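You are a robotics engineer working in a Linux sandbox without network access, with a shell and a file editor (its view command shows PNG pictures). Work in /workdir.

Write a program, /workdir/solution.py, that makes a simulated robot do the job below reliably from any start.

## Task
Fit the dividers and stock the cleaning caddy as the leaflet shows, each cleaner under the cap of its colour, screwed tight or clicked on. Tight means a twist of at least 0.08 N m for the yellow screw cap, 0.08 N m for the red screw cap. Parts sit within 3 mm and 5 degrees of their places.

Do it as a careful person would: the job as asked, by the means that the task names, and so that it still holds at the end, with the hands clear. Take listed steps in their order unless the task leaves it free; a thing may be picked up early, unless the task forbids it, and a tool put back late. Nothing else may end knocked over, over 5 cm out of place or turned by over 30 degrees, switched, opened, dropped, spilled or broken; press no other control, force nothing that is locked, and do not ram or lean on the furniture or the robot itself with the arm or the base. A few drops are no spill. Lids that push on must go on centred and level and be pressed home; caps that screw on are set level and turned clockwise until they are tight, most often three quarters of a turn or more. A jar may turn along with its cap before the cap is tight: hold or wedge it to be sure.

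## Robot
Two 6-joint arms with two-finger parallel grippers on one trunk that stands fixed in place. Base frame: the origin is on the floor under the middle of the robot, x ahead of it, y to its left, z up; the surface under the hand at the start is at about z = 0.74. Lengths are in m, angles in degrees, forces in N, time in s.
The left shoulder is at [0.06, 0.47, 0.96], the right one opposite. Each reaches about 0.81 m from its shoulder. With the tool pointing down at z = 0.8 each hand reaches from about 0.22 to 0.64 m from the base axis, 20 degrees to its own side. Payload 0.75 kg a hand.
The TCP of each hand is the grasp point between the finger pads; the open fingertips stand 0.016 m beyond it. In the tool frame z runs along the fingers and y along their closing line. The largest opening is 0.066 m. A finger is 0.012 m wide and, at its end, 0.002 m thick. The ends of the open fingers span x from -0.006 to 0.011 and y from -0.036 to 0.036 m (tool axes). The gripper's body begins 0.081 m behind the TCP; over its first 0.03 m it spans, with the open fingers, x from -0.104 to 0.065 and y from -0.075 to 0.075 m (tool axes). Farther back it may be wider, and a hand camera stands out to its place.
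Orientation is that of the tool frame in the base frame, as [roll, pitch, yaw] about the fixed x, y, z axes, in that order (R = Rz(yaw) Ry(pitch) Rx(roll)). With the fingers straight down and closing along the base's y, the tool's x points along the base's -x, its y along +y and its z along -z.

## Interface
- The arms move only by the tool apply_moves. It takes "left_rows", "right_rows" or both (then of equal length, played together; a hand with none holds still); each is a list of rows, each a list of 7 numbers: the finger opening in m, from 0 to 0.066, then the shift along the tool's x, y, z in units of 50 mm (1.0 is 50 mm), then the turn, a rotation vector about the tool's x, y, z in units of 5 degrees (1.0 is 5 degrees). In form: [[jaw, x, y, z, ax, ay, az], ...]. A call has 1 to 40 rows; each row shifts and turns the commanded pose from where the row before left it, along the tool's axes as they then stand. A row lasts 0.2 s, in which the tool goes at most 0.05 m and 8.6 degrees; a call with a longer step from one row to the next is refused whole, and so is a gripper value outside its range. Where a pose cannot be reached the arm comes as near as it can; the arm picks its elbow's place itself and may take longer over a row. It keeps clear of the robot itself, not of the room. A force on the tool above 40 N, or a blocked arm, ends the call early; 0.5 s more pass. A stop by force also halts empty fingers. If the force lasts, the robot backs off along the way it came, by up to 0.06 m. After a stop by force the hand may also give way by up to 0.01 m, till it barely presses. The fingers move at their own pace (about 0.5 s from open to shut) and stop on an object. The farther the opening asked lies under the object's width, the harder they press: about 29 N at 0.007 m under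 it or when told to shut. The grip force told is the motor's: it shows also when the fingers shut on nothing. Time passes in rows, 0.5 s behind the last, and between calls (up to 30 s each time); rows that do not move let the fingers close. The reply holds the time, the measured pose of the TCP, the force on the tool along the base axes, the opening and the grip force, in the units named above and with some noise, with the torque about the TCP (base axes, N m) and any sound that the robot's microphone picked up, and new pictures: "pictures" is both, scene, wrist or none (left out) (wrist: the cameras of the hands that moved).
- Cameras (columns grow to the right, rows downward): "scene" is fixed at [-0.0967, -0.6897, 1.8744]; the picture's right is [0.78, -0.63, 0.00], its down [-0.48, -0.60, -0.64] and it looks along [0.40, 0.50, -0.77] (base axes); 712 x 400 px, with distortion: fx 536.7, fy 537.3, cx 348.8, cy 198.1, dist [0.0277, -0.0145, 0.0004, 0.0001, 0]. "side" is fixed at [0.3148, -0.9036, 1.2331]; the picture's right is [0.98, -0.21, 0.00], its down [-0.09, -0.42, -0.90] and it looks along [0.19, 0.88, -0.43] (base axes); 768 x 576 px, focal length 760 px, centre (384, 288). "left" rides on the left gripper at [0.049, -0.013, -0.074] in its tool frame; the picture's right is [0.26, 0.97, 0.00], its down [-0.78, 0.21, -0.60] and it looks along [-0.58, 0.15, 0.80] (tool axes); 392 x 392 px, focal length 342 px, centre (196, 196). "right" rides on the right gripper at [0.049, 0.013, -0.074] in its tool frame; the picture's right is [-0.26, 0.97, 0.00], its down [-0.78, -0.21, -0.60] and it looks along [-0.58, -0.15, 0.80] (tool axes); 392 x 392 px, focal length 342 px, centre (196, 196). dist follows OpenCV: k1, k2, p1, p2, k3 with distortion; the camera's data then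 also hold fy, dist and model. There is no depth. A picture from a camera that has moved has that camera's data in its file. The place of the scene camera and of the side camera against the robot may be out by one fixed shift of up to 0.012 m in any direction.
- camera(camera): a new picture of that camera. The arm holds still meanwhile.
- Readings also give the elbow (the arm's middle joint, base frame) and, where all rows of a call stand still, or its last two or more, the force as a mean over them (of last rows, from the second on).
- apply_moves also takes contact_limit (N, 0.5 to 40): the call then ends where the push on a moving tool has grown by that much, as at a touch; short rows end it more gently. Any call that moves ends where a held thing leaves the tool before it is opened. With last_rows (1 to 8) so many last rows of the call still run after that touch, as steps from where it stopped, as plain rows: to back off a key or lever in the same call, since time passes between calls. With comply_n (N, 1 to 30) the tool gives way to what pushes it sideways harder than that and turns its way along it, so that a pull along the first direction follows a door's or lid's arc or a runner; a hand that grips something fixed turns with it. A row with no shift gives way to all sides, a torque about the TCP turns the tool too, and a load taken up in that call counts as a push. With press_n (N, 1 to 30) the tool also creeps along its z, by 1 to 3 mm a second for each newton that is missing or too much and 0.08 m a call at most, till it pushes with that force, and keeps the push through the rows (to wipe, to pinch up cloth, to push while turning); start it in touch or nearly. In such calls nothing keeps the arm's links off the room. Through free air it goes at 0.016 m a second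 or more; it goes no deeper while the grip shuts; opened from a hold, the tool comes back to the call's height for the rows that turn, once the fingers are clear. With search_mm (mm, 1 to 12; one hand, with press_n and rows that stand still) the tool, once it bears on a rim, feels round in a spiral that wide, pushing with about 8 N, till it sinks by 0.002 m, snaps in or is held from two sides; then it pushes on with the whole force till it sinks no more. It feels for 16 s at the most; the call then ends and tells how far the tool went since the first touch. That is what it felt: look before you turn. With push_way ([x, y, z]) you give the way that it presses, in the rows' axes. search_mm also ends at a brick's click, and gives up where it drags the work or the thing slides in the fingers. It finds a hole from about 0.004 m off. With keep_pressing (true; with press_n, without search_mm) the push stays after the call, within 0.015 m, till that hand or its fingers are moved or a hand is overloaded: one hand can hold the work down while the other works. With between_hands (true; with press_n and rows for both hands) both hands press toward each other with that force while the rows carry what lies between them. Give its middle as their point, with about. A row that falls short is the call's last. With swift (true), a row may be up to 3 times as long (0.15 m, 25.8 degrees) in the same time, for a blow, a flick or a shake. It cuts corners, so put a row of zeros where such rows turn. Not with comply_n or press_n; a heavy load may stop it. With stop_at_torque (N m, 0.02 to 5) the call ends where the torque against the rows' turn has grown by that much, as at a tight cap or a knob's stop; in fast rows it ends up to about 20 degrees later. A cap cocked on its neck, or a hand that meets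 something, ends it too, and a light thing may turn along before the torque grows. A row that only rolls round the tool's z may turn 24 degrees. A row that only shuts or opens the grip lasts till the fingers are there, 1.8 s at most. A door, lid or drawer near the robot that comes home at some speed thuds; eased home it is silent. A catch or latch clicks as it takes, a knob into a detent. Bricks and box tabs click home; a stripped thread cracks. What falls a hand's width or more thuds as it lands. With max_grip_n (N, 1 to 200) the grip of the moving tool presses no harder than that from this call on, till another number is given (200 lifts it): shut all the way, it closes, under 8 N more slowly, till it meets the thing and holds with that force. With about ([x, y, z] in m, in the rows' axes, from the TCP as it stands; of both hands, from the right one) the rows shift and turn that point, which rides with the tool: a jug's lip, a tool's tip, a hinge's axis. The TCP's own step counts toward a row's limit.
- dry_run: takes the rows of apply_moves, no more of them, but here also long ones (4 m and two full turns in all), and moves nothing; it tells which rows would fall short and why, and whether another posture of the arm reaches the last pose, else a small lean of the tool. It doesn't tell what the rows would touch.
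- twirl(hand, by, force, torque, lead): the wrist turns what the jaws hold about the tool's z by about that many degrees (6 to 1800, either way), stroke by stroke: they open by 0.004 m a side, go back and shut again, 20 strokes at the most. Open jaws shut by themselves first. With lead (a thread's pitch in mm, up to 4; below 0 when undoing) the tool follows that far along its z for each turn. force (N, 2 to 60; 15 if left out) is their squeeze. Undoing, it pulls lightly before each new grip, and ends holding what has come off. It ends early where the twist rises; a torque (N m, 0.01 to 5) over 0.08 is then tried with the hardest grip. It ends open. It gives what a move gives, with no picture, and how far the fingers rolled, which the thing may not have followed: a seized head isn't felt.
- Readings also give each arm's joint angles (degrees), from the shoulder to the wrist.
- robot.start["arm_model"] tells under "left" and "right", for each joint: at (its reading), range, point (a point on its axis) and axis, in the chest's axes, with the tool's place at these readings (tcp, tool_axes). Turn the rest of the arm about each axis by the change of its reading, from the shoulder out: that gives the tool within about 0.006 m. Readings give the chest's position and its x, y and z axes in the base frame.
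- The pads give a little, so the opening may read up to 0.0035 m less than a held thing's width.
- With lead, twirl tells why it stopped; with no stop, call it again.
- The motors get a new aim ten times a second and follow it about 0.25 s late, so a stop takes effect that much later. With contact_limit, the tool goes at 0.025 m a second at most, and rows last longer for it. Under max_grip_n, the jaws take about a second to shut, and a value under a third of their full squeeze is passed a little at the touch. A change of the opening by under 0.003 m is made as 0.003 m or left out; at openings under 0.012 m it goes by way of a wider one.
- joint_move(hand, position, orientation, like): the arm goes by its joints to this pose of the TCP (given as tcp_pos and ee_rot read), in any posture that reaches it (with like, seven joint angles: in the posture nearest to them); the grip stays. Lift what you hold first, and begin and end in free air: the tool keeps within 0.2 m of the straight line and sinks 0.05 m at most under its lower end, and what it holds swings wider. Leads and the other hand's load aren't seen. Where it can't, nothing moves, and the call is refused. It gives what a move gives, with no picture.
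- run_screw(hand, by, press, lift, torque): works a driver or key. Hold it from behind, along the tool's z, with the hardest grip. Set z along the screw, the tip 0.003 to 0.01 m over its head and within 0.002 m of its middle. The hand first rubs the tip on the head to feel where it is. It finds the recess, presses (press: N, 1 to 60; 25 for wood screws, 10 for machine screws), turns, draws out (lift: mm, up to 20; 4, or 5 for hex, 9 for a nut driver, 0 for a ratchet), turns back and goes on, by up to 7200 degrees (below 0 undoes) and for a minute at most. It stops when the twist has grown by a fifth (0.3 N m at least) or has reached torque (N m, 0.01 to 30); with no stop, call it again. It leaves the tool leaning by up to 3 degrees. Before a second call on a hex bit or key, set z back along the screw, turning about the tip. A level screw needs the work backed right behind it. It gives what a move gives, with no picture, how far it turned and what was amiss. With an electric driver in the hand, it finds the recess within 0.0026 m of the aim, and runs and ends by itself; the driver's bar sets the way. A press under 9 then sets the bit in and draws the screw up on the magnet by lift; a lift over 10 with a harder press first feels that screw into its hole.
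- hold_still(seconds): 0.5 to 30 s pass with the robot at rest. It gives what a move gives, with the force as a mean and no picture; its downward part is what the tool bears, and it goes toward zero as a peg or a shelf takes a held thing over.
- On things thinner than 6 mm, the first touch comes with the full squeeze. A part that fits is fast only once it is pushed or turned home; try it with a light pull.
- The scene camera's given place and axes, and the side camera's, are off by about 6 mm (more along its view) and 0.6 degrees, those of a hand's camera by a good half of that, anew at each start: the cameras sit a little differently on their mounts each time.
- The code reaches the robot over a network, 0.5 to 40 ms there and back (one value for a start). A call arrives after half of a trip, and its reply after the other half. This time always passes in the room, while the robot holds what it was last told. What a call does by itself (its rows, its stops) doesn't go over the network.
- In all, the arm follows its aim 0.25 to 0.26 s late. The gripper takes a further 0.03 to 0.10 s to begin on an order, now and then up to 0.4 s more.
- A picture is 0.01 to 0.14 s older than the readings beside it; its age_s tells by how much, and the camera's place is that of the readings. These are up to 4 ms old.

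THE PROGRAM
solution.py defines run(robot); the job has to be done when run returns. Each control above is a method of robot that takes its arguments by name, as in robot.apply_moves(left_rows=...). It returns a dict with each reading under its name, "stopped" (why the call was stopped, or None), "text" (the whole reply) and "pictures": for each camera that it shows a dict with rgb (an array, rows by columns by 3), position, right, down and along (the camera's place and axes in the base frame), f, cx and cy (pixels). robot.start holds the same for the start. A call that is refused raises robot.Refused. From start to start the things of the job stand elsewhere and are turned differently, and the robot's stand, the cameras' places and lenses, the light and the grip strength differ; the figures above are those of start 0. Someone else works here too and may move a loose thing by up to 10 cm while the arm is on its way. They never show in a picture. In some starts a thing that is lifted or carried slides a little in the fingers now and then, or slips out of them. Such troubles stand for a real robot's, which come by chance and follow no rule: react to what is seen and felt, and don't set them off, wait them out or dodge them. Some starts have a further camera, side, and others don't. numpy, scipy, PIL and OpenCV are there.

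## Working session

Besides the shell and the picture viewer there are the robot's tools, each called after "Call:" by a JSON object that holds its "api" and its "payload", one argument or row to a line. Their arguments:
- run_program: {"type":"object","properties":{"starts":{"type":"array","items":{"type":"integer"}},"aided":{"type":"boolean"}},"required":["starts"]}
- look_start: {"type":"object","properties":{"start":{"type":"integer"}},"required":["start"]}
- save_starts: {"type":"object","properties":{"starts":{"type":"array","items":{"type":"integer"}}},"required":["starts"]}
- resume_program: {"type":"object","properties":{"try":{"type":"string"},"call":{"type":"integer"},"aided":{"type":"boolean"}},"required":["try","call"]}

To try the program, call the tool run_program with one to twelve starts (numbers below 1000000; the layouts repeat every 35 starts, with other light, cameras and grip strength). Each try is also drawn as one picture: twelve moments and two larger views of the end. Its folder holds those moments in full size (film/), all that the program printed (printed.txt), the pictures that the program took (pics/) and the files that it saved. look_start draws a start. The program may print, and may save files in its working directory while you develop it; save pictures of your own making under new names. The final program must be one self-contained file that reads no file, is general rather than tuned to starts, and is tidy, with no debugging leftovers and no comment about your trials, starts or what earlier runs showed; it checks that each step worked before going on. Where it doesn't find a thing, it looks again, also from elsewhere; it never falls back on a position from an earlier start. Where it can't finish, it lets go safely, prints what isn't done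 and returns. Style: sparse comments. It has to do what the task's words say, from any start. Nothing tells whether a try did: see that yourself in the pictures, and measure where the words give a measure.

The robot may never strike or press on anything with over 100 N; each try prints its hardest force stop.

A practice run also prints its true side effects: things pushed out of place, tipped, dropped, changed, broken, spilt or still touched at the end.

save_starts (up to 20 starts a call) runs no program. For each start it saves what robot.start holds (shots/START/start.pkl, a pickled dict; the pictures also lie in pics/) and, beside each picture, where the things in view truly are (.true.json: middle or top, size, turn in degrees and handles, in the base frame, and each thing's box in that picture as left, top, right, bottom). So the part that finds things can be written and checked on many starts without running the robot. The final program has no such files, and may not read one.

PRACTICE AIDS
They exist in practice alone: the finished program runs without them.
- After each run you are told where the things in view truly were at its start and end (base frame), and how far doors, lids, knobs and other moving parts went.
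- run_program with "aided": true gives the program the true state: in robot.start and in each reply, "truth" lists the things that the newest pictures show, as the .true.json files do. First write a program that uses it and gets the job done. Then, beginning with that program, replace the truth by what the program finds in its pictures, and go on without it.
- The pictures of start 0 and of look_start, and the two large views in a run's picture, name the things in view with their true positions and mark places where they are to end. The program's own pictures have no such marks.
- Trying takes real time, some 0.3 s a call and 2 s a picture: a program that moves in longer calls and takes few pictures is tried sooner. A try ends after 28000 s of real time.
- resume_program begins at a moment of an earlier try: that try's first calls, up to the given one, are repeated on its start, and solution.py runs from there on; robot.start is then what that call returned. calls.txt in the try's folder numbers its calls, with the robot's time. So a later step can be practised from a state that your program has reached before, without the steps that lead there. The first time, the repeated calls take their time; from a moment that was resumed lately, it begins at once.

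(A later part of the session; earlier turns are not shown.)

```bash
cd /workdir; cat src/h_search.py src/i_handle.py src/j_place.py
```

```text
# views over the table: the point in their middle, and the hand's turn and lean in degrees
SURVEY = {"left": ((0.54, 0.13, 0), (0.47, 0.27, -10), (0.45, 0.08, 15), (0.65, 0.15, -45, 10)),
          "right": ((0.55, -0.38, 0), (0.56, -0.35, 35), (0.52, -0.13, 0), (0.52, -0.1, -35))}


class Search(Body):
    """Finding the things."""

    def __init__(self, robot):
        super().__init__(robot)
        self.label_known = False

    def overview(self, arm, x, y, turn=0, lean=-8):
        target = np.array([x, y, TABLE + 0.03])
        return self.vantage(arm, target, self.bearing(arm, target) + turn * DEG, lean * DEG, 0.38)

    def study(self, arm, pic, wanted):
        if any(divider.pose is None or divider in wanted for divider in self.racked()):
            self.find_rack(arm, pic)
        shares = self.observe(arm, pic, self.known(), self.things)
        missing = [thing for thing in self.loose(self.caps + self.cleaners) if thing.pose is None or thing.doubted]
        for thing in dict.fromkeys(missing + wanted):
            if shares.get(thing, 0) < GOOD_FIT and self.find(arm, pic, thing):
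                shares[thing] = 1.0
        return shares

    def find_rack(self, arm, pic):
        """In their tray's clips the dividers hide each other's borders, so they are first found as one."""
        clips = {divider: y for divider, y in zip(self.dividers, CLIPS) if divider in self.racked()}
        before, self.rack.solids = {divider: divider.pose for divider in clips}, rack_shape(clips)
        for divider in clips:
            divider.pose = None
        found = self.find(arm, pic, self.rack)
        for divider, y in clips.items():
            divider.pose = before[divider]
            if found:
                divider.put(standing(0, y * MM, 0), spread(1.5, 0.5, 0.7, 0.5), self.rack)
                divider.hand_to(None)

    def calibrate(self, arm, shots):
        """The fingers show where the camera sits on the hand; the picture that agrees best with the rest is used."""
        fits = []
        for pic in shots:
            arm.took(pic)
            fits.append(self.fit_fingers(arm, pic))
        fits = [fit for fit in fits if fit[2] and fit[2].share > 0.6]
        if fits:
            self.belief.fuse(*min(fits, key=lambda a: sum(norm((a[2].step - b[2].step)[:3]) for b in fits)))

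    def survey(self):
        """Look over the table. The pictures are gone through twice, as the first pass finds the wrists' errors."""
        shots = {arm: [] for arm in self.arms}
        for arm in self.arms:
            arm.jaw = OPEN
        for k in range(4):
            self.follow({arm: self.way_to(arm, self.overview(arm, *SURVEY[arm.name][k])) for arm in self.arms})
            for arm in self.arms:
                shots[arm].append(self.snap(arm))
        for arm in self.arms:
            arm.gains = white_balance(shots[arm])
            shots[arm] = [Picture(data, arm.gains) for data in shots[arm]]
            self.calibrate(arm, shots[arm])
        prior = self.belief.P.copy()
        for _ in range(2):
            self.belief.P, self.label_known = prior.copy(), False
            for thing in [*self.things, self.rack]:
                thing.pose = None
            for arm in self.arms:
                arm.errors[[0, *range(6, 18)]] = 0
            for k in range(4):
                for arm in self.arms:
                    arm.took(shots[arm][k])
                for arm in self.arms:
                    self.study(arm, shots[arm][k], [self.caddy] if self.caddy.pose is None else [])
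                    self.read_label(arm, shots[arm][k])

    def read_label(self, arm, pic):
        side = self.label_side(arm, pic) if self.caddy.pose is not None and not self.label_known else 0
        if side:
            self.label_known = True
            self.caddy.pose = self.caddy.pose @ standing(0, 0, 0, (side < 0) * np.pi)

    def seek(self, arm, thing):
        """Look for a thing around its last known place, then all over the table."""
        spots = [] if thing.pose is None else [(*thing.centre()[:2], turn) for turn in (0, 40, -40)]
        tries = [(arm, spot) for spot in spots + list(SURVEY[arm.name])]
        tries += [(each, (x, -y * each.side, turn)) for each in (arm, self.other(arm))
                  for x, y, turn in product((0.55, 0.33), (0.1, 0.28, 0.45), (-25, 25))]
        for each, spot in tries:
            if each.held:
                continue
            try:
                self.travel(each, self.overview(each, *spot))
            except Trouble:
                continue
            if self.study(each, self.shoot(each), [thing]).get(thing, 0) > GOOD_FIT:
                return
        raise Trouble(f"the {thing.name} cannot be found")

    def find_label(self):
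        arm = self.right
        for k in range(6):
            if self.label_known:
                return
            T = self.caddy.where()
            facing = heading(T) + np.pi / 2
            facing = wrap(facing - self.bearing(arm, T[:3, 3]), np.pi) + self.bearing(arm, T[:3, 3]) + (k % 2) * np.pi
            eye = arm if k < 4 else self.left
            try:
                self.travel(eye, self.vantage(eye, self.caddy.centre(), wrap(facing), 0, 0.28 + 0.04 * (k // 2)))
            except Trouble:
                continue
            pic = self.shoot(eye)
            self.study(eye, pic, [self.caddy])
            self.read_label(eye, pic)
        if not self.label_known:
            raise Trouble("the caddy's label cannot be seen")
PAD = np.array([1.5, 0, 6]) * MM
TIP = np.array([3.5, 0, 14.9]) * MM
SQUEEZE = {"push cap": 14}
GRIP_HEIGHTS = {"bottle": (75, 80), "shaker": (76,), "can": (88,)}
DIVIDER_RISE, STAND_OFF = 0.086, 0.07
Grip = namedtuple("Grip", "cost tool point width opening")


def gripping(cost, point, R, width, opening, pad=PAD):
    point = np.array(point, float)
    return Grip(cost, frame(point - R @ pad, R), point, width, opening)


class Handling(Search):
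    """Choosing grips, and picking things up and letting them go."""

    def __init__(self, robot):
        super().__init__(robot)
        self.failed = []

    def grips(self, arm, thing):
        """Ways to take a thing, as tool poses in the thing's frame."""
        if thing is self.caddy:
            spots, rolls = (0, 12, -12), (0, 5, -5, 10, -10)
            for side, x, yaw, lean, roll in product((1, -1), spots, (0, 180), range(-10, 41, 10), rolls):
                yield gripping(abs(x) + abs(lean) + 5 * abs(roll), np.array([x, side * 68, 49]) * MM,
                               pointing(yaw * DEG, lean * DEG, roll * DEG), 3 * MM, 0.03)
        elif thing.kind == "divider":
            spots = (0, 18, 55, 70, 82) if thing is self.dividers[0] else (18, 32, 45)
            rolls, opening = range(-36, 37, 3), 0.02
            if thing.fallen:
                spots, rolls, opening = (*spots, thing.half[0] / MM - 9), range(-25, 26, 5), 0.028
            for x, side, yaw, lean, roll in product(spots, (1, -1), (0, 180), range(0, 41, 10), rolls):
                yield gripping(0.12 * x + 0.3 * lean + 2 * abs(roll), np.array([side * x, 0, 45]) * MM,
                               pointing(yaw * DEG, lean * DEG, roll * DEG), 3 * MM, opening)
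        else:
            piece = self.cap_on(thing) or thing
            base, width = heading(thing.where()), 2 * piece.half[0]
            heights = GRIP_HEIGHTS.get(piece.kind, (max(12, 700 * piece.height),))
            foot = 0 if piece is thing else piece.pose[2, 3]
            yaws = base + np.arange(4) * np.pi / 2 if piece.kind == "bottle" else np.radians(np.arange(-180, 180, 15))
            rolls = (0, 3, -3) if piece in self.cleaners else (0,)
            for height, yaw, lean, roll, slack in product(heights, yaws, range(0, 36, 5), rolls, (18, 9)):
                turn = abs(wrap(yaw - self.bearing(arm, thing.centre()))) / DEG
                regrip = 100 if lean and thing.kind == "screw cap" else 0
                yield gripping(height - heights[0] + lean + regrip + 6 * abs(roll) + 0.2 * turn + 2 * (18 - slack),
                               UP * (foot + height * MM), pointing(yaw - base, lean * DEG, roll * DEG),
                               width, min(OPEN, width + slack * MM), PAD * UP if piece.kind == "screw cap" else PAD)

    def taking(self, thing, grip):
        """The tool's pose for a grip. A divider's lean is not followed: held so, it would jam in its clips."""
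        T = thing.where()
        if thing in self.dividers and tilt(T) < (8 if thing.fallen else 90) * DEG:
            T = standing(*carry(T, grip.point), heading(T)) @ frame(-grip.point)
        return T @ grip.tool

    @staticmethod
    def backed(thing, tool, distance):
        """The tool on its way to a grip: above it, or back along the fingers if the thing may lie aslant."""
        return tool @ frame(-distance * UP) if thing.fallen else raised(tool, distance)

    def hand_room(self, T, jaw, thing):
        return self.room(carry(T, hand_skin(round(jaw, 3))), [thing, self.cap_on(thing)])

    def squared(self, thing, tool, point):
        """The tool's pose on the thing once the fingers have squeezed it square."""
        across = tool[:3, 1] * (1, 1, 0)
        if thing.kind in ("caddy", "divider", "bottle") and not self.cap_on(thing):
            across = np.rint(across / np.abs(across).max() * 0.7)
        turn = np.cross(tool[:3, 1], across / norm(across))
        R = rot(turn * np.arcsin(norm(turn)) / max(norm(turn), 1e-9)) @ tool[:3, :3]
        return frame(point - R @ (carry(inv(tool), point) * (1, 0, 1)), R)

    def too_low(self, tool):
        """Whether the hand's body comes near the tray, or near whatever stands beside the tray."""
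        points = carry(inv(self.rack.pose) @ tool, np.vstack([solid.verts for solid in GRIPPER]))
        return (points[:, 2] < np.where((np.abs(points[:, :2]) < 0.135).all(1), 0.025, 0.075)).any()

    def placings(self, arm, thing, grip, places, rise, spare):
        """The places at which a grip has room and reach, each as (cost, grip, place)."""
        options, held = [], self.squared(thing, grip.tool, grip.point)
        for extra, place in places:
            tool = place @ held
            if arm.joints(tool, 4 * DEG) is not None and arm.joints(raised(tool, rise), 2 * DEG) is not None:
                tool = raised(tool, 0.006 if thing.kind == "divider" else 0)
                room = min(spare, self.hand_room(tool, min(OPEN, grip.width + 0.01), thing))
                if room > MM:
                    options.append((grip.cost + extra + 4 * max(0, 7 - room / MM), grip, place))
        return options

    def easiest(self, arm, thing, grips, places, lift, rise):
        """The easiest grip that has room and reach where the thing stands, and at one of its places if it has any."""
        options = []
        for tool in self.failed:
            grips = [grip._replace(cost=grip.cost + 30 * (tool[:3, 0] @ grip.tool[:3, 0] > 0.75)) for grip in grips]
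        for grip in sorted(grips, key=lambda grip: grip.cost):
            if options and grip.cost > min(option[0] for option in options):
                break
            tool = self.taking(thing, grip)
            if arm.joints(tool, 3 * DEG) is None or arm.joints(raised(tool, lift)) is None:
                continue
            spare = 0 if thing.fallen and self.too_low(tool) else self.hand_room(tool, grip.opening, thing)
            if spare > MM:
                options += self.placings(arm, thing, grip, places, rise, spare) if places else [(grip.cost, grip, None)]
        return min(options, key=lambda option: option[0])[1:] if options else None

    def choose(self, arm, thing, places, lift, rise):
        choice = self.easiest(arm, thing, self.grips(arm, thing), places, lift, rise)
        if choice is None:
            raise Trouble(f"no grip on the {thing.name} is in reach")
        return choice

    def reach_for(self, arm, thing, grip):
        """Look at a thing from close by and bring the open fingers down around it."""
        hover = STAND_OFF if thing.fallen else max(thing.height - grip.point[2], 0.008) + 0.03
        arm.jaw = OPEN
        self.travel(arm, self.drawn_in(arm, self.backed(thing, self.taking(thing, grip), hover)))
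        thing.loosen(spread(2, 0.2, 1.5 if thing.kind == "divider" else 0, 1))
        pic = self.shoot(arm)
        shares = self.observe(arm, pic, self.known(), [thing])
        seen = max(shares.get(thing, 0), shares.get(self.cap_on(thing), 0)) > GOOD_FIT
        if len(self.failed) > 1 or thing.fallen:  # in poor light, or among its like, its paint has to do
            seen = seen or self.filled(arm.camera.where(), pic, thing, thing.where())[1] > 0.7
        self.failed.append(grip.tool)
        if not seen:
            raise Trouble(f"the {thing.name} is not where it was")
        arm.jaw = grip.opening
        tool = self.leaned(arm, self.taking(thing, grip), carry(thing.where(), grip.point))
        self.move(arm, self.drawn_in(arm, self.backed(thing, tool, hover - 0.014)), pace=SLOW)
        self.move(arm, tool, pace=SLOW)
        if arm.where()[2, 3] > tool[2, 3] + (0.004 if arm.force[2] > 15 else 0.009):
            raise Trouble(f"the fingers do not come down around the {thing.name}")
        self.settle(arm, tool, within=2.5 * MM, tries=0 if thing.parent in self.arms else 2)
        self.failed.pop()
        return tool

    def grasp(self, arm, thing, grip):
        tool = self.reach_for(arm, thing, grip)
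        if thing.kind == "divider":  # tip it about its foot, or it would lever its tray along
            arm.jaw, foot = 0.009, carry(inv(tool) @ thing.where(), grip.point * (1, 1, 0.2))
            self.move(arm, tool @ frame((0, foot[1], 0)), pace=SLOW)
        self.jaws(arm, 0, max_grip_n=SQUEEZE.get((self.cap_on(thing) or thing).kind, 200))
        if not grip.width - 5 * MM < arm.width < grip.width + 6 * MM or arm.width < MM:
            raise Trouble(f"the fingers missed the {thing.name}")
        thing.origin = thing.where()
        thing.hand_to(arm)
        thing.pose = inv(self.squared(thing, inv(thing.pose), grip.point))
        arm.held, arm.gripped = thing, min(arm.width, grip.width)
        thing.slide(1, spread(1.5, 1.5, 0.1 if self.cap_on(thing) else 0.6 if thing in self.cleaners else 2, 1.5))

    def pick(self, arm, thing, grip, lift):
        on_tray = thing.parent is None
        self.grasp(arm, thing, grip)
        for other in self.loose(self.things) if on_tray else ():  # the tray may have shifted
            if other is not self.caddy and (other in self.cleaners) == (thing in self.cleaners):
                other.loosen(spread(6, 0, 0, 2) if thing.kind == "divider" else spread(1, 0, 0, 0.3))
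        lifted = self.drawn_in(arm, raised(arm.where(), lift))
        self.move(arm, lifted, pace=0.015)
        if thing in self.dividers and arm.where()[2, 3] < lifted[2, 3] - 0.014:
            self.failed.append(grip.tool)
            self.lower_back(arm)
            raise Trouble(f"the {thing.name} sticks")

    def holding(self, arm, pose):
        """The tool's pose that puts its load at this pose."""
        return self.leaned(arm, pose @ inv(arm.held.pose), pose[:3, 3])

    def release(self, arm, parent):
        thing, arm.held = arm.held, None
        thing.hand_to(parent)
        self.jaws(arm, arm.width + 0.011)
        return thing

    def let_go(self, arm, parent, height=0.05):
        self.release(arm, parent)
        self.move(arm, self.drawn_in(arm, raised(arm.where(), height)), pace=0.015)
        self.jaws(arm, OPEN)

    @staticmethod
    def stand(thing, z, sigmas):
        thing.put(standing(*thing.pose[:2, 3], z, heading(thing.pose)), sigmas, thing.parent)

    def put_back(self, arm):
        self.travel(arm, self.holding(arm, raised(arm.held.origin, 0.02)))
        self.look(arm, [arm.held])
        self.lower_back(arm)

    def lower_back(self, arm):
        thing = arm.held
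        self.move(arm, self.holding(arm, thing.origin), pace=0.005, free=False)
        self.let_go(arm, None)
        thing.put(thing.origin, spread(4, 1, 0.5, 4))

    def press(self, arm, point, forces, sound):
        """Push straight down with the fingertips, harder from one force to the next until the sound is heard."""
        options = []
        for turn in range(-90, 91, 30):
            R = pointing(self.bearing(arm, point) + turn * DEG)
            tool = self.leaned(arm, frame(point - R @ TIP, R), point)
            if arm.joints(tool, -DEG) is not None:
                room = min(0.015, self.hand_room(raised(tool, 0.02), 0.012, None), self.apart(arm, tool) / 2)
                options.append((room - abs(turn) * 2e-5, tool))
        if not options:
            raise Trouble(f"the {arm.name} hand does not reach that far")
        tool, arm.jaw = max(options, key=lambda option: option[0])[1], 0.012
        self.travel(arm, self.drawn_in(arm, raised(tool, 0.02)))
        self.move(arm, raised(tool, 0.005), pace=0.005)
        self.settle(arm, raised(tool, 0.005), TIP, 1.5 * MM)
        q = arm.joints(tool, -3 * DEG)
        give, reached = arm.give(q, TIP, -UP), 0
        for force in forces:
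            self.follow({arm: [q + f * give for f in [*np.linspace(reached, force, 6), force, force]]}, free=False)
            print('     pressed',force,gap(tool,arm.where())/U)  # dbg
            reached = force
            if sound in self.heard:
                break
        way_up = [arm.joints(self.drawn_in(arm, raised(tool, dz)), -5 * DEG) for dz in (0.01, 0.02, 0.035)]
        self.follow({arm: [q + f * give for f in np.linspace(reached, 0, 6)] + way_up}, free=False)
        self.jaws(arm, OPEN)
class Placing(Handling):
    """One hand brings a part to its seat while the other one watches."""

    def __init__(self, robot):
        super().__init__(robot)
        self.sides = []

    def host(self, part):
        return self.cleaners[self.caps.index(part)] if part in self.caps else self.caddy

    def seats(self, part):
        """The poses that a part may take on its host, each with a cost."""
        if part is self.dividers[0]:
            return [(0, standing(0, 0, CADDY_FLOOR, yaw)) for yaw in (0, np.pi)]
        if part in self.dividers:
            side = 1 if part is self.dividers[1] else -1
            return [(0, standing(side * CELL[0] / 2, 0, CADDY_FLOOR, yaw)) for yaw in (np.pi / 2, -np.pi / 2)]
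        yaw = heading(part.where()) - heading(self.host(part).where())
        if part in self.caps:
            return [(0.05 * abs(turn), standing(0, 0, CAP_SEATS[self.host(part).kind], yaw + turn * DEG))
                    for turn in range(-90, 91, 15)]
        _, _, column, row = STOCK[self.cleaners.index(part)]
        if part.kind == "bottle":
            yaw -= wrap(yaw, np.pi / 2)
        return [(100 * abs(turn), standing(column * CELL[0], row * CELL[1], CADDY_FLOOR, yaw + turn * np.pi / 2))
                for turn in (0, 1, -1)]

    def off(self, part, seat):
        return gap(self.host(part).where() @ seat, part.where())

    def over(self, arm, height):
        """The tool's pose that holds its load this high over its seat."""
        return self.holding(arm, self.host(arm.held).where() @ raised(arm.held.seat, height))

    @staticmethod
    def sight(origin, points, screens):
        distance, pieces = np.linalg.norm(points - origin, axis=1), []
        for solids, T in screens:
            T = frame(-origin) @ T
            pieces += [(None, solid, T) for solid in solids]
        return (cast(pieces, (points - origin) / distance[:, None])[1] > distance).mean()

    def post(self, worker, part, target, works, passes=()):
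        """Send the free hand to where its camera has a good sight of the other one's work, from a fresh side."""
        eye, tool = self.other(worker), works[0]
        shift = tool @ inv(worker.where())
        watched = {thing: shift @ thing.where() for thing in self.load_of(worker)} or {part: part.where()}
        if part in self.caps:
            watched[self.host(part)] = self.host(part).where()
        points = np.vstack([carry(T, skin(solid, 0.015)) for thing, T in watched.items() for solid in thing.solids])
        points = points[points[:, 2] > points[:, 2].max() - 0.045]
        points = points[::1 + len(points) // 80]
        walls = MM * np.array(block((-104, 0, 104), (-69, 69), (0, 62)))
        walls = carry(watched.get(self.caddy, self.caddy.where()), walls)
        screens = [(finger_shapes(round(worker.width, 4), False) + GRIPPER, tool), ([ROBOT_STAND], np.eye(4))]
        near = [(thing.solids, thing.where()) for thing in self.known()
                if thing not in watched and norm(thing.centre() - target) < 0.16]
        options = []
        for cost, T in self.vantages(eye, target, self.bearing(eye, target), 12 * DEG, 0.25, 90):
            lens = carry(T, eye.camera.pose[:3, 3])
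            side = (lens - target) / norm(lens - target)
            stale = max([ramp(side @ used, 0.7, 0.95) for used in self.sides[-2:]], default=0)
            edge_on = max(0, 0.5 - abs(watched[part][:3, 1] @ side)) if part in self.dividers else 0
            flat = max(0, (0.35 if part in self.caps else 0.55) - side[2])
            seen = self.sight(lens, points, screens + near) + 0.6 * self.sight(lens, walls, screens)
            remote = 2 * max(0, norm(lens - target) - 0.25) + 0.4 * ramp(lens[0], 0.19, 0.04)
            options.append((0.0015 * cost + 0.4 * stale + edge_on + 1.5 * flat + remote - seen, T))
        eye.jaw = OPEN
        self.travel(eye, self.first_clear(eye, sorted(options, key=lambda option: option[0]), works, passes))
        side = eye.camera.where()[:3, 3] - target
        self.sides.append(side / norm(side))
        print('   post az %.0f dip %.0f dist %.2f'%(np.arctan2(side[1],side[0])/DEG,np.arcsin(self.sides[-1][2])/DEG,norm(side)))  # dbg

    def watch(self, part):
        """Both cameras look at a part and its host; a host that is out of their sight is trusted."""
        host = self.host(part)
        arms = self.arms[::-1] if part.parent in self.cleaners else self.arms  # a cap's height shows best from aside
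        seen = [self.look(arm, [self.caddy, host, part]) for arm in arms]
        found = {thing for shares in seen for thing, share in shares.items()
                 if share > (FAIR_FIT if thing.parent in self.arms else GOOD_FIT)}
        found |= {thing.parent for thing in found - {part}}
        for thing in (host, part):
            if thing not in found and (thing is part or any(thing in shares for shares in seen)):
                raise Trouble(f"the {thing.name} is not seen where it should be")

    def take(self, arm, part, lift, rise):
        """Pick a part up, unless it is in the hand already, by a grip that also suits its seat."""
        if arm.held is None:
            T = self.host(part).where()
            grip, place = self.choose(arm, part, [(cost, T @ seat) for cost, seat in self.seats(part)], lift, rise)
            print('grip',part.name,grip.point/MM,'cost %.0f'%grip.cost,Rotation.from_matrix((part.where()@grip.tool)[:3,:3]).as_euler('xyz',degrees=True))  # dbg
            part.seat = inv(T) @ place
            self.pick(arm, part, grip, lift)

    def bring(self, arm, rise, sweep=()):
        part, tool = arm.held, self.over(arm, 0)
        target = carry(self.host(part).where() @ part.seat, UP * (0 if part in self.caps else 0.06))
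        self.approach(arm, self.over(arm, rise), part, target, [tool, raised(tool, rise), *sweep])

    def approach(self, arm, goal, part, target, works):
        self.post(arm, part, target, works, [arm.reached(q) for q in self.way_to(arm, goal)])
        self.travel(arm, goal)

    def line_up(self, arm, height, within):
        """Look and correct until the load hangs this high over its seat."""
        part, aim = arm.held, height
        for k in range(5):
            self.watch(part)
            off = self.off(part, raised(part.seat, height))
            print('   off',off/U)  # dbg
            if off[2] < 5 * MM and norm(off[:2]) < within * (1 + k / 5) and norm(off[3:]) < (1.5 + k) * DEG:
                return
            if k and off[2] < -3 * MM:  # it may be dragging
                aim += 3 * MM
            self.move(arm, self.over(arm, aim), pace=SLOW)
            self.settle(arm, self.over(arm, aim), part.pose[:3, 3], within, 2)
        raise Trouble(f"the {part.name} does not come over its place")

    def set_down(self, arm):
        cleaner = arm.held
        for k in range(4):
            if k:
                self.move(arm, self.over(arm, 0.007), pace=0.004)
                cleaner.slide(1, spread(0.6, 1, 0.1 if self.cap_on(cleaner) else 0.4, 0.3))
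            self.line_up(arm, 0.007, 3 * MM)
            self.move(arm, self.over(arm, 0.5 * MM), pace=0.004, free=False)
            print('   down',self.off(cleaner,cleaner.seat)/U)  # dbg
            if norm(self.off(cleaner, cleaner.seat)[:2]) < (1.3 + 0.25 * k) * MM:
                break
        self.caddy.loosen(spread(1, 0, 0, 0.5))
        self.let_go(arm, self.caddy, 0.06)
        self.stand(cleaner, CADDY_FLOOR, spread(2, 0.3, 0.2, 3))
        self.watch(cleaner)
```

```bash
cd /workdir; cat src/jj_retrieve.py; cat src/f_scene.py
```

```text
View = namedtuple("View", "pic camera rays depths votes")
MEETING = np.array([0.42, -0.03, 0.93])


def covered(view, divider, middles, axes):
    """For each of many poses of a divider, which of a view's rays meet it before anything else."""
    half = np.float32([*divider.half, divider.height / 2])[:, None]
    back = np.float32(axes).transpose(0, 2, 1)
    slope = 1 / (back @ view.rays.T + 1e-12)
    cross, slab = back @ np.float32(middles - view.camera[:3, 3])[..., None] * slope, half * np.abs(slope)
    return (cross - slab).max(1) < np.minimum((cross + slab).min(1), view.depths)


def lowest(divider, middles, axes):
    return middles[..., 2] - np.abs(axes[..., 2, :]) @ [*divider.half, divider.height / 2]


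def tipped(divider, pose, angle):
    return pose @ frame(divider.middle, about(0, angle)) @ frame(-divider.middle)


class Retrieving(Placing):
    """Getting a divider back that has slipped out and may have fallen over."""

    def view(self, arm, dividers):
        """Rays in and around a picture's teal, each with a vote on whether it meets one of these dividers."""
        pic, names = self.shoot(arm), [divider.name for divider in dividers]
        self.observe(arm, pic, [thing for thing in self.known() if thing not in dividers], [self.caddy])
        C, teal = arm.camera.where(), ramp(pic.paint["teal"], 0.15, 0.6)
        uv = np.argwhere(cv2.dilate(np.uint8(cv2.blur(teal, (5, 5)) > 0.7), np.ones((31, 31))))[:, ::-1]
        uv = np.random.default_rng(0).permutation(uv)[:3000]
        pieces = [piece for piece in self.pieces(C) if piece[0] not in names]
        which, depths = cast(pieces, pic.rays(uv))
        votes = (teal - (1 - teal) * (1 - 0.7 * pic.paint["none"]))[uv[:, 1], uv[:, 0]]
        votes[np.array([piece[1].paint for piece in pieces] + ["none"])[which] == "teal"] = 0
        return View(pic, C, np.float32(pic.rays(uv) @ C[:3, :3].T), np.float32(depths + 4 * MM), votes)

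    def carve(self, views, start, rounds):
        """Move the first divider freely, and the others with their tray, until they cover the teal best."""
        (divider, *racked), rng = start, np.random.default_rng(0)
        sigmas = np.r_[np.array([15, 10, 10, 5, 5]) * MM, np.array([15, 6, 6, 1.5]) * DEG]
        mean, scatter = np.zeros(9), np.eye(9)
        for _ in range(rounds):
            draws = mean + np.vstack([np.zeros(9), rng.normal(size=(160, 9))]) @ scatter.T
            steps = draws * sigmas
            middles = carry(start[divider], divider.middle + steps[:, :3])
            axes = start[divider][:3, :3] @ Rotation.from_rotvec(steps[:, 5:8]).as_matrix()
            shifts, turns = np.insert(steps[:, 3:5], 2, 0, 1), Rotation.from_rotvec(steps[:, 8:] * UP).as_matrix()
            poses = [(divider, middles, axes)] + [
                (other, carry(start[other], other.middle) + shifts, turns @ start[other][:3, :3]) for other in racked]
            scores = sum(np.any([covered(view, *pose) for pose in poses], 0) @ view.votes for view in views)
            scores /= sum(np.maximum(view.votes, 0).sum() for view in views) + 1
            if divider.parent is None:  # it rests on something
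                foot = lowest(divider, middles, axes) - TABLE
                scores -= 10 * np.maximum(0, -foot) + 2 * np.maximum(0, foot - 0.018)
            order = np.argsort(-scores)
            moves = draws[order[:24]] - mean
            mean, scatter = mean + moves.mean(0), np.linalg.cholesky(moves.T @ moves / 32 + 0.2 * scatter @ scatter.T)
        return scores[order[0]], {each: frame(p[order[0]], R[order[0]]) @ frame(-each.middle) for each, p, R in poses}

    def rough_places(self, views, divider, racked):
        """Where a divider was last, and where the views show teal that the other dividers do not account for."""
        yield divider.where()
        points = np.zeros((0, 2))
        for view in views:
            spare = (view.votes > 0.5) & (view.rays[:, 2] < -0.3)
            for other in racked:
                spare &= ~covered(view, other, other.centre()[None], other.pose[None, :3, :3])[0]
            drop = (TABLE + 0.025 - view.camera[2, 3]) / view.rays[spare, 2:]
            points = np.vstack([points, view.camera[:2, 3] + view.rays[spare, :2] * drop])
        if len(points) > 50 and divider.parent is None:
            points = points[np.argsort(np.linalg.norm(points - np.median(points, 0), axis=1))[:len(points) * 9 // 10]]
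            along = np.linalg.eigh(np.cov(points.T))[1][:, 1]
            yield standing(*points.mean(0), TABLE, np.arctan2(along[1], along[0]))

    def best_carving(self, views, divider, racked):
        """Try many leans, at first on few rays and with mild penalties."""
        few = [View(*view[:2], view.rays[::4], view.depths[::4], np.maximum(view.votes[::4], -0.4)) for view in views]
        starts = [{divider: tipped(divider, place, lean * DEG), **{other: other.pose for other in racked}}
                  for place in self.rough_places(views, divider, racked) for lean in range(-60, 91, 30)]
        rough = sorted((self.carve(few, start, 12) for start in starts), key=lambda found: -found[0])
        return max((self.carve(views, poses, 20) for _, poses in rough[:3]), key=lambda found: found[0])[1]

    def slot_mark(self, views, divider, pose):
        """How much a divider's slots stand out from its face, if it has this pose."""
        slots, heights = ((-34.5, 34.5), (34, 39, 44, 49)) if divider is self.dividers[0] else ((0,), (7, 12, 17, 22))
        marks = [0.1]
        for view, x, z in product(views, slots, heights):
            Q = carry(inv(view.camera) @ pose, MM * np.array(block(x + np.arange(-10, 11), (0,), (z,))))
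            uv, distance = view.pic.project(Q), np.linalg.norm(Q, axis=1)
            facing = abs(pose[:3, 1] @ view.camera[:3, :3] @ Q[10]) / distance[10]
            depths = cast(self.pieces(view.camera, divider), Q / distance[:, None])[1]
            if facing > 0.3 and (view.pic.inside(uv) & (depths > distance)).all():
                colour = sample(view.pic.colour, uv[None])[0]
                face = np.median(colour, 0)
                marks.append(np.linalg.norm(colour[5:-5] - face, axis=1).max() / (norm(face) + 10))
        print('   slot marks',np.array(marks))  # dbg
        return np.median(marks)

    def locate(self, arm, divider):
        """Work out from several sides how a divider lies or is held; its borders are lost among the other teal."""
        racked, views = [] if divider.parent else self.racked(), []
        for turn in (40, 0, -35, -70):
            target, arm.jaw = divider.centre(), OPEN
            places = self.vantages(arm, target, self.bearing(arm, target) + turn * DEG, 0, 0.29, 60)
            self.travel(arm, self.first_clear(arm, places, [self.other(arm).where()]))
            views.append(self.view(arm, [divider, *racked]))
        for each, pose in self.best_carving(views, divider, racked).items():
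            if each in racked[:1]:
                self.rack.pose = pose @ inv(each.pose) @ self.rack.pose
            holder = each.parent
            each.put(inv(arm.where()) @ pose, spread(2, 2, 1.5, 1.5), arm)
            each.hand_to(holder)
        T = divider.where()
        votes = np.concatenate([v.votes[covered(v, divider, divider.centre()[None], T[None, :3, :3])[0]] for v in views])
        print('   located',divider.centre()/MM,'up',T[:3,2],'along',T[:3,0],len(votes),votes.sum(),np.abs(votes).sum()); tr(self,'divider')  # dbg
        if votes.sum() < max(100, 0.6 * np.abs(votes).sum()):
            raise Trouble(f"the {divider.name} cannot be made out")
        standing_up = divider.parent is None and abs(T[2, 2]) > 0.5
        if T[2, 2] < 0 if standing_up else (self.slot_mark(views, divider, tipped(divider, T, np.pi))
                                            > self.slot_mark(views, divider, T)):
            divider.pose = tipped(divider, divider.pose, np.pi)
            print('   flipped')  # dbg

    @staticmethod
    def edge_grips(divider):
        """Ways to pinch a lying divider from edge to edge, with the fingertips no lower than what it lies on."""
        T = divider.where()
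        floor = min(TABLE + TRAY, lowest(divider, divider.centre(), T[:3, :3])) - 1.5 * MM
        spots = [end * (divider.half[0] - inset * MM) for end in (1, -1) for inset in (9, 28, 46)]
        for x, yaw, lean, roll in product(spots, (0, np.pi), range(0, 31, 6), range(-30, 31, 5)):
            edges = carry(T, [(x, 0, 0), (x, 0, divider.height)])
            R = pointing(np.arctan2(T[1, 0], T[0, 0]) + yaw, lean * DEG, roll * DEG)
            skewed, width, depth = np.abs((edges[1] - edges[0]) @ R)
            tool = frame(edges.mean(0) - R @ (PAD - UP * depth / 2), R)
            back = max(0, floor - carry(tool, MM * np.array(block((-1, 8), (-33, 33), (15,))))[:, 2].min()) / -R[2, 2]
            if back < 7.5 * MM and depth < 0.7 * width:
                cost = 0.3 * lean + (0.1 * abs(x) + depth + 3 * back + 3 * skewed) / MM
                yield Grip(cost, inv(T) @ tool @ frame(-back * UP), divider.middle + (x, 0, 0), width, OPEN)

    def pick_up(self, arm, divider, grip):
        """Lift a divider by a grip that will not do for fitting it."""
        self.reach_for(arm, divider, grip)
        self.jaws(arm, 0, max_grip_n=200)
        if arm.width < MM:
            self.failed.append(grip.tool)
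            raise Trouble(f"the fingers missed the {divider.name}")
        divider.hand_to(arm)
        arm.held, arm.gripped, divider.seat = divider, 0, None  # it may swing round and still be held
        self.move(arm, self.drawn_in(arm, raised(arm.where(), 0.06)), pace=SLOW)

    def offers(self, giver):
        """Poses in free air at which a hand can hold its load out to the other."""
        for x, yaw, lean, roll in product((0, -0.06), range(-180, 180, 20), (0, 20, 40, -20), range(-60, 61, 15)):
            R = pointing(yaw * DEG, lean * DEG, roll * DEG)
            T = frame(MEETING + (x, 0, -x) - R @ carry(giver.held.pose, giver.held.middle), R)
            if giver.joints(T, 8 * DEG) is not None:
                yield T

    def meeting(self, giver):
        """The giver's pose, and the taker's grip and place, for which the two hands slant the least."""
        divider, taker, grips = giver.held, self.other(giver), []
        places = [(cost, self.caddy.where() @ seat) for cost, seat in self.seats(divider)]
        for grip in self.grips(taker, divider):
            points = carry(divider.pose @ grip.tool, hand_skin(grip.opening)) if abs(grip.tool[2, 1]) < DEG else ()
            if len(points) and min(solid.distance(points) for solid in finger_shapes(OPEN, False) + GRIPPER) > 0.02:
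                grips += self.placings(taker, divider, grip, places, DIVIDER_RISE, 0.01)[:1]
        options = [(grip.cost + max(tilt(T), tilt(T @ divider.pose @ grip.tool)) / DEG, T, grip, place)
                   for T in self.offers(giver) for _, grip, place in grips]
        for _, T, grip, place in sorted(options, key=lambda option: option[0]):
            tool = T @ divider.pose @ grip.tool
            hover = self.backed(divider, tool, STAND_OFF)
            if (all(taker.joints(P, 8 * DEG) is not None for P in (tool, hover))
                    and min(self.clearance(giver, T), self.clearance(taker, tool)) > 0.03
                    and self.apart(taker, hover, self.bones(giver, T)) > 0.035):
                print('   meeting',tilt(T)/DEG,tilt(tool)/DEG,grip.point/MM,giver.joints(T)/DEG,taker.joints(tool)/DEG)  # dbg
                return T, grip, place
        raise Trouble(f"the hands cannot pass the {divider.name}")

    def hand_over(self, giver):
        """Pass a divider to the other hand, which takes it by its top."""
        divider, taker = giver.held, self.other(giver)
        self.travel(giver, min(self.offers(giver), key=lambda T: 4 * tilt(T) + norm(giver.joints(T) - giver.q)))
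        self.locate(taker, divider)
        offer, grip, place = self.meeting(giver)
        self.travel(giver, offer)
        divider.loosen(spread(4, 4, 1, 1))
        self.look(taker, [divider])
        self.grasp(taker, divider, grip)
        giver.held, divider.seat = None, inv(self.caddy.where()) @ place
        self.jaws(giver, giver.width + 0.02)
        self.move(giver, self.drawn_in(giver, self.backed(divider, giver.where(), STAND_OFF)), pace=SLOW)
        self.jaws(giver, OPEN)
FAIR_FIT, GOOD_FIT, CLEAR_FIT = 0.32, 0.42, 0.6
PLAINNESS = {"screw cap": 0, "push cap": 0, "bottle": 1, "caddy": 2, "can": 3, "shaker": 3, "divider": 4}
DEBUG = False  # dbg


class Scene:
    """The things of the job, and what the hands' cameras tell about them."""

    def __init__(self, start):
        belief = self.belief = Belief()
        self.left, self.right = Arm(belief, "left", start), Arm(belief, "right", start)
        self.arms = (self.left, self.right)
        self.caddy = Thing(belief, "caddy", "caddy", "white", caddy_shape())
        self.dividers = [Thing(belief, "long divider", "divider", "teal", long_shape())] + [
            Thing(belief, f"short divider {k}", "divider", "teal", short_shape()) for k in (1, 2)]
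        self.cleaners = [Thing(belief, f"{colour} {kind}", kind, colour, CLEANER_SHAPES[kind](colour))
                         for colour, kind, _, _ in STOCK]
        self.caps = [Thing(belief, f"{colour} cap", "screw cap" if kind == "bottle" else "push cap", colour,
                           cap_shape(colour, *CAP_SIZES[kind])) for colour, kind, _, _ in STOCK]
        self.rack = Thing(belief, "rack", "rack", "teal", rack_shape(dict(zip(self.dividers, CLIPS))))
        self.tray = Thing(belief, "tray", "tray", "none", tray_shape())
        self.tray.put(np.eye(4), np.zeros(6), self.rack)
        self.things = [self.caddy] + self.dividers + self.cleaners + self.caps

    def known(self):
        return [thing for thing in self.things if thing.pose is not None]

    def cap_on(self, thing):
        return next((cap for cap in self.caps if cap.parent is thing), None)

    @staticmethod
    def loose(things):
        return [thing for thing in things if thing.parent is None]

    def racked(self):
        return [divider for divider in self.loose(self.dividers) if not divider.fallen]

    def pieces(self, C, without=None, toward=None):
        """The solids that a camera at C may see; with toward, only those in line with that thing."""
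        back = inv(C)
        pieces = [("stand", ROBOT_STAND, back)]
        for thing in self.known():
            T = back @ thing.where()
            if thing is not without and (toward is None or self.in_line(C[:3, 3], thing, toward)):
                pieces += [(thing.name, solid, T) for solid in thing.solids]
        for arm in self.arms:
            T = back @ arm.where()
            if arm.fingers is not without:
                own = norm(C[:3, 3] - arm.camera.where()[:3, 3]) < MM
                solids = finger_shapes(round(arm.width, 4), False) + ([] if own else GRIPPER)
                pieces += [(arm.name, solid, T) for solid in solids]
        return pieces

    @staticmethod
    def in_line(eye, a, b):
        u, v = a.centre() - eye, b.centre() - eye
        apart = np.arccos(np.clip(u @ v / norm(u) / norm(v), -1, 1))
        return apart < np.arcsin(min(1, a.radius / norm(u))) + np.arcsin(min(1, b.radius / norm(v))) + 0.1

    def fit(self, arm, pic, node, within=None):
        T, G, S = self.belief.between(arm.camera, node)
        others = self.pieces(arm.camera.where(), node, node if isinstance(node, Thing) else None)
        return G, S, trace(pic, node, T, S, others, within)

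    def fit_fingers(self, arm, pic):
        arm.fingers.solids = finger_shapes(round(arm.width, 4), True)
        return self.fit(arm, pic, arm.fingers)

    @staticmethod
    def in_view(arm, pic, thing):
        Q = carry(inv(arm.camera.where()), thing.centre())
        margin = thing.radius / max(Q[2], 0.05) * pic.focal[0] * 0.7
        return Q[2] > 0.03 and norm(Q) < 0.65 and pic.inside(pic.project(Q[None]), -margin)[0]

    def observe(self, arm, pic, things, focus):
        """Refine the things' poses from a picture, the plainest first; returns the share found of each outline."""
        shares, eye = {}, arm.camera.where()[:3, 3]
        queue = [thing for thing in things if thing.pose is not None and self.in_view(arm, pic, thing)]
        queue.sort(key=lambda thing: (PLAINNESS[thing.kind], norm(thing.centre() - eye)))
        for last in (False, True):
            waiting, queue = queue, []
            for thing in waiting:
                fitted = thing.fast and thing in self.dividers
                if fitted and (self.caddy in queue or shares.get(self.caddy, 1) < GOOD_FIT):
                    queue.append(thing)  # its few borders are easily mistaken while the caddy is in doubt
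                    continue
                G, S, fit = self.fit(arm, pic, thing)
                if fit is None or self.mistakable(arm, thing, S):
                    continue
                if fit.share < CLEAR_FIT:
                    if not last:
                        queue.append(thing)
                        continue
                    if fit.points < 30 or fitted or self.hidden(arm, pic, thing):
                        continue
                    if thing in [self.cap_on(sought) or sought for sought in focus]:
                        G, S, fit = self.refit(arm, pic, thing, fit) or (G, S, fit)
                if fit.share > GOOD_FIT:
                    self.belief.fuse(G, S, fit._replace(information=fit.information * ramp(fit.share, 0.35, 0.8)))
                shares[thing], thing.doubted = fit.share, fit.share < (GOOD_FIT if thing.doubted else 0.15)
        return shares

    def mistakable(self, arm, thing, S):
        """Whether a divider's place is so uncertain that its neighbour could be taken for it."""
        across = arm.camera.where()[:3, :3].T @ thing.where()[:3, 1]
        return thing in self.dividers and across @ S[:3, :3] @ across > 0.011 ** 2

    def hidden(self, arm, pic, thing):
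        return (thing is not self.caddy and not thing.rides_on(arm)
                and self.filled(arm.camera.where(), pic, thing, thing.where())[0] < 0.25)

    def refit(self, arm, pic, thing, poor):
        """A clearly better fit on the idea that the thing has been pushed, or has slid in the fingers."""
        saved, moved = self.belief.P.copy(), thing.parent if thing.fast else thing
        if moved.parent in self.arms:
            moved.slide(1)
        elif moved.parent in self.cleaners:
            moved.loosen(spread(3, 3, 4, 0))
        else:
            moved.loosen(spread(6, 1, 3 if moved.kind == "divider" else 0.5, 4))
        G, S, fit = self.fit(arm, pic, thing)
        if fit and fit.share > max(0.52, poor.share + 0.25) and fit.points > 0.6 * poor.points:
            print('   refit',thing.name,'%.2f -> %.2f'%(poor.share,fit.share),fit.step/U)  # dbg
            return G, S, fit
        self.belief.P = saved

    @staticmethod
    def on_level(C, pic, uv, z):
        rays = pic.rays(uv) @ C[:3, :3].T
        return C[:3, 3] + rays * ((z - C[2, 3]) / np.minimum(rays[:, 2], -0.05))[:, None]

    @staticmethod
    def silhouette(C, pic, thing, pose, paint, grow=0):
        mask, T = np.zeros(pic.rgb.shape[:2], np.uint8), inv(C) @ pose
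        for solid in thing.solids:
            Q = carry(T, solid.verts)
            if solid.paint == paint and Q[:, 2].min() > 0.01:
                cv2.fillConvexPoly(mask, cv2.convexHull(np.rint(pic.project(Q)).astype(np.int32)), 1)
        return cv2.dilate(mask, np.ones((2 * grow + 1,) * 2, np.uint8)) > 0

    def unclaimed(self, C, pic, thing):
        """Where the picture has the thing's paint and no other known thing accounts for it."""
        mask = pic.paint[thing.paint] > 0.5
        for other in self.known():
            if other is not thing and any(solid.paint == thing.paint for solid in other.solids):
                mask &= ~self.silhouette(C, pic, other, other.where(), thing.paint, 3)
        return mask

    def blob_guesses(self, C, pic, thing):
        mask, foot, guesses = self.unclaimed(C, pic, thing), TABLE + TRAY, []
        _, labels, stats, _ = cv2.connectedComponentsWithStats(mask.astype(np.uint8), connectivity=4)
        for k in 1 + np.flatnonzero(stats[1:, cv2.CC_STAT_AREA] > 120):
            blob, options = np.argwhere(labels == k)[:, ::-1], []
            for level in (0.15, 0.3, 0.45, 0.6, 0.75) if thing in self.cleaners else (0.55,):
                points = self.on_level(C, pic, blob, foot + level * thing.height)[:, :2]
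                centre, yaw = points.mean(0), 0.0
                if thing.kind == "divider":
                    along = np.linalg.eigh(np.cov(points.T))[1][:, 1]
                    ends = np.percentile((points - centre) @ along, [1, 99])
                    slant = thing.height * abs((centre - C[:2, 3]) @ along) / (C[2, 3] - foot - level * thing.height)
                    if not 0.55 < np.ptp(ends) / (2 * thing.half[0] + slant) < 1.2:
                        continue
                    centre, yaw = centre + along * ends.mean(), np.arctan2(along[1], along[0])
                if 0.15 < centre[0] < (0.77 if thing.kind == "divider" else 0.72) and abs(centre[1]) < 0.65:
                    shape = self.silhouette(C, pic, thing, standing(*centre, foot, yaw), thing.paint)
                    covered, area = (shape & mask).sum(), shape.sum()
                    if covered > (0.07 if thing in self.cleaners else 0.15) * area and len(blob) < 1.8 * area:
                        options.append((covered - 0.2 * area, centre, yaw))
            if options:
                _, centre, yaw = max(options, key=lambda option: option[0])
                guesses += [(standing(*centre, foot, yaw + turn * DEG), blob)
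                            for turn in ((0, 30, -30) if thing.kind == "bottle" else (0,))]
        return guesses

    def rack_guesses(self, C, pic):
        """Slide the rack's shape, at many headings, over each large patch of its paint."""
        mask, foot, peaks = self.unclaimed(C, pic, self.rack), TABLE + TRAY, []
        vote = (np.where(mask, 1, -1) * (1 - pic.paint["dark"])).astype(np.float32)
        vote = cv2.copyMakeBorder(cv2.resize(vote, None, fx=0.5, fy=0.5, interpolation=cv2.INTER_AREA), *[24] * 4, 0)
        _, _, stats, middles = cv2.connectedComponentsWithStats(mask.astype(np.uint8))
        last = self.rack.pose
        yaws = np.arange(0, 360, 12) * DEG if last is None else heading(last) + np.arange(-36, 37, 12) * DEG
        for uv in middles[1:][stats[1:, cv2.CC_STAT_AREA] > 700]:
            for yaw in yaws:
                at = uv
                for _ in range(2):
                    pose = standing(*self.on_level(C, pic, at, foot + 0.03)[0, :2], foot, yaw)
                    shape = self.silhouette(C, pic, self.rack, pose, "teal")[::2, ::2].astype(np.float32)
                    _, score, _, shift = cv2.minMaxLoc(cv2.matchTemplate(vote, shape, cv2.TM_CCORR))
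                    at = at + 2 * (np.array(shift) - 24)
                peaks.append((score, standing(*self.on_level(C, pic, at, foot + 0.03)[0, :2], foot, yaw)))
        peaks.sort(key=lambda peak: -peak[0])
        return [(T, np.argwhere(mask & self.silhouette(C, pic, self.rack, T, "teal", 20))[:, ::-1])
                for score, T in peaks[:3] if score > 300]

    def caddy_guesses(self, C, pic):
        """Slide the rim's shape, at many headings, over a map of all that is not table."""
        pitch, corner = 4 * MM, np.array([0.05, -0.6])
        cells = np.stack(np.meshgrid(np.arange(190), np.arange(300), indexing="ij"), -1)
        Q = carry(inv(C), np.dstack([corner + cells * pitch, np.full(cells.shape[:2], TABLE + CADDY_RIM)]))
        uv = pic.project(np.maximum(Q, (-9, -9, 0.01)).reshape(-1, 3)).reshape(cells.shape)
        solid = pic.paint["white"]
        if any(thing.parent is self.caddy for thing in self.known()):
            solid = np.max([solid] + [pic.paint[name] for name in HUES], axis=0)
        seen = pic.inside(uv) * (1 - sample(pic.paint["dark"], uv))
        top = (seen * (sample(solid, uv) - 0.5)).astype(np.float32)
        offsets = np.stack(np.meshgrid(*[np.arange(-38, 39) * pitch] * 2, indexing="ij"), -1)
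        peaks, last = [], 0 if self.caddy.pose is None else heading(self.caddy.where())
        for yaw in last + np.radians(np.arange(-90, 90, 10)):
            out = (np.abs(offsets @ about(2, yaw)[:2, :2]) - (0.105, 0.069)).max(-1)
            inner, ring = out < 0, (out > 0.008) & (out < 0.032)
            score = cv2.filter2D(top, -1, inner / inner.sum() - ring / ring.sum(), borderType=cv2.BORDER_CONSTANT)
            score[int((0.68 - corner[0]) / pitch):] = -1
            cell = np.unravel_index(score.argmax(), score.shape)
            peaks.append((score.max(), standing(*(corner + np.array(cell) * pitch), TABLE, yaw)))
        peaks.sort(key=lambda peak: -peak[0])
        return [(T, None) for score, T in peaks[:4] if score > 0.3]

    def filled(self, C, pic, thing, pose):
        """How much of the thing shows at this pose, and the share of that which has its paint; labels are left out."""
        T = inv(C) @ pose
        corners = pic.project(np.maximum(np.vstack([carry(T, solid.verts) for solid in thing.solids]), (-9, -9, 0.02)))
        uv = np.stack(np.meshgrid(*np.linspace(corners.min(0), corners.max(0), 30).T), -1).reshape(-1, 2)
        rays = pic.rays(uv)
        which, depth = cast([(thing.name, solid, T) for solid in thing.solids], rays)
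        uv, rays, depth, which = (a[which >= 0] for a in (uv, rays, depth, which))
        shown = pic.inside(uv, 0) & (cast(self.pieces(C, thing, thing), rays)[1] > depth)
        plain = shown & (np.array([solid.paint for solid in thing.solids])[which] == thing.paint)
        if thing in self.cleaners:
            plain &= carry(inv(T), rays * depth[:, None])[:, 2] > 0.68 * thing.height
        if plain.sum() < 5:
            return shown.sum() / max(len(shown), 1), 0.0
        painted = sample(pic.paint[thing.paint], uv[None, plain]) > (0.5 if thing is self.caddy else 0.2)
        return shown.mean(), painted.mean()

    def find(self, arm, pic, thing):
        """Search a picture for a thing, wherever it may stand."""
        C, best = arm.camera.where(), None
        before, saved = (thing.pose, thing.parent), self.belief.P.copy()
        sigmas = {"caddy": spread(50, 0.2, 0.1, 8), "divider": spread(50, 1, 0.7, 8), "rack": spread(50, 0.5, 0.2, 6),
                  "bottle": spread(50, 1.5, 0.2, 12)}.get(thing.kind, spread(50, 2, 0.2, 0.5))
        guesses = (self.caddy_guesses(C, pic) if thing is self.caddy
                   else self.rack_guesses(C, pic) if thing is self.rack else self.blob_guesses(C, pic, thing))
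        for T, blob in guesses:
            thing.put(T, sigmas)
            G, S, fit = self.fit(arm, pic, thing, within=12)
            if fit is None or fit.points < (100 if thing in (self.caddy, self.rack) else 25):
                continue
            thing.pose = C @ nudge(inv(C) @ T, fit.step)
            shown, fill = self.filled(C, pic, thing, thing.pose)
            fill = ramp(fill, 0.7, 0.9) if thing in self.caps else ramp(fill, 0.55, 0.8)
            merit = fit.share * ramp(shown, 0.45, 0.65) * fill
            if blob is not None:
                merit *= self.silhouette(C, pic, thing, thing.pose, thing.paint, 2)[blob[:, 1], blob[:, 0]].mean() ** 2
            if DEBUG: print('      ',thing.name,thing.pose[:3,3],'share %.2f n %d shown %.2f fill %.2f merit %.2f'%(fit.share,fit.points,shown,fill,merit),self.crowded(thing))  # dbg
            if merit > (best[0] if best else 0.42) and not self.crowded(thing):
                best = merit, T[2, 3], thing.pose, fit
        if best is None:
            (thing.pose, thing.parent), self.belief.P = before, saved
            return False
        # start anew from the fitted place, so that the guess's own error is not laid to the arm
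        _, foot, found, fit = best
        sight = found[:3, 3] - C[:3, 3]
        thing.put(standing(*C[:3, 3] + sight * (foot - C[2, 3]) / sight[2], heading(found)), sigmas)
        T, G, S = self.belief.between(arm.camera, thing)
        self.belief.fuse(G, S, fit._replace(step=gap(T, inv(C) @ found)))
        thing.doubted = False
        return True

    def crowded(self, thing):
        """Whether this pose would put the thing and another loose one in the same place."""
        for other in self.known():
            if other is not thing and other.parent is None and not other.doubted:
                for a, b in ((thing, other), (other, thing)):
                    if (np.abs(carry(inv(a.where()), b.centre())[:2]) < a.half + 0.3 * b.half.min()).all():
                        return True
        return False

    def label_side(self, arm, pic):
        """+1 if the picture shows the label where the caddy's pose has it, -1 if opposite, 0 if it cannot tell."""
        C, T = arm.camera.where(), self.caddy.where()
        for side in (1, -1):
            patch = carry(T, MM * np.array(block(np.arange(-38, 39, 4), (-70 * side,), np.arange(20, 45, 4))))
            sight = C[:3, 3] - patch.mean(0)
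            if -side * T[:3, 1] @ sight < 0.17 * norm(sight):
                continue
            Q = carry(inv(C), patch)
            distance = np.linalg.norm(Q, axis=1)
            uv = pic.project(Q)
            shown = pic.inside(uv) & (cast(self.pieces(C), Q / distance[:, None])[1] > distance - 3 * MM)
            if shown.mean() > 0.35:
                teal, white = (sample(pic.paint[name], uv[None, shown]).mean() for name in ("teal", "white"))
                return side if teal > 0.25 else -side if teal < 0.04 and white > 0.5 else 0
        return 0
```

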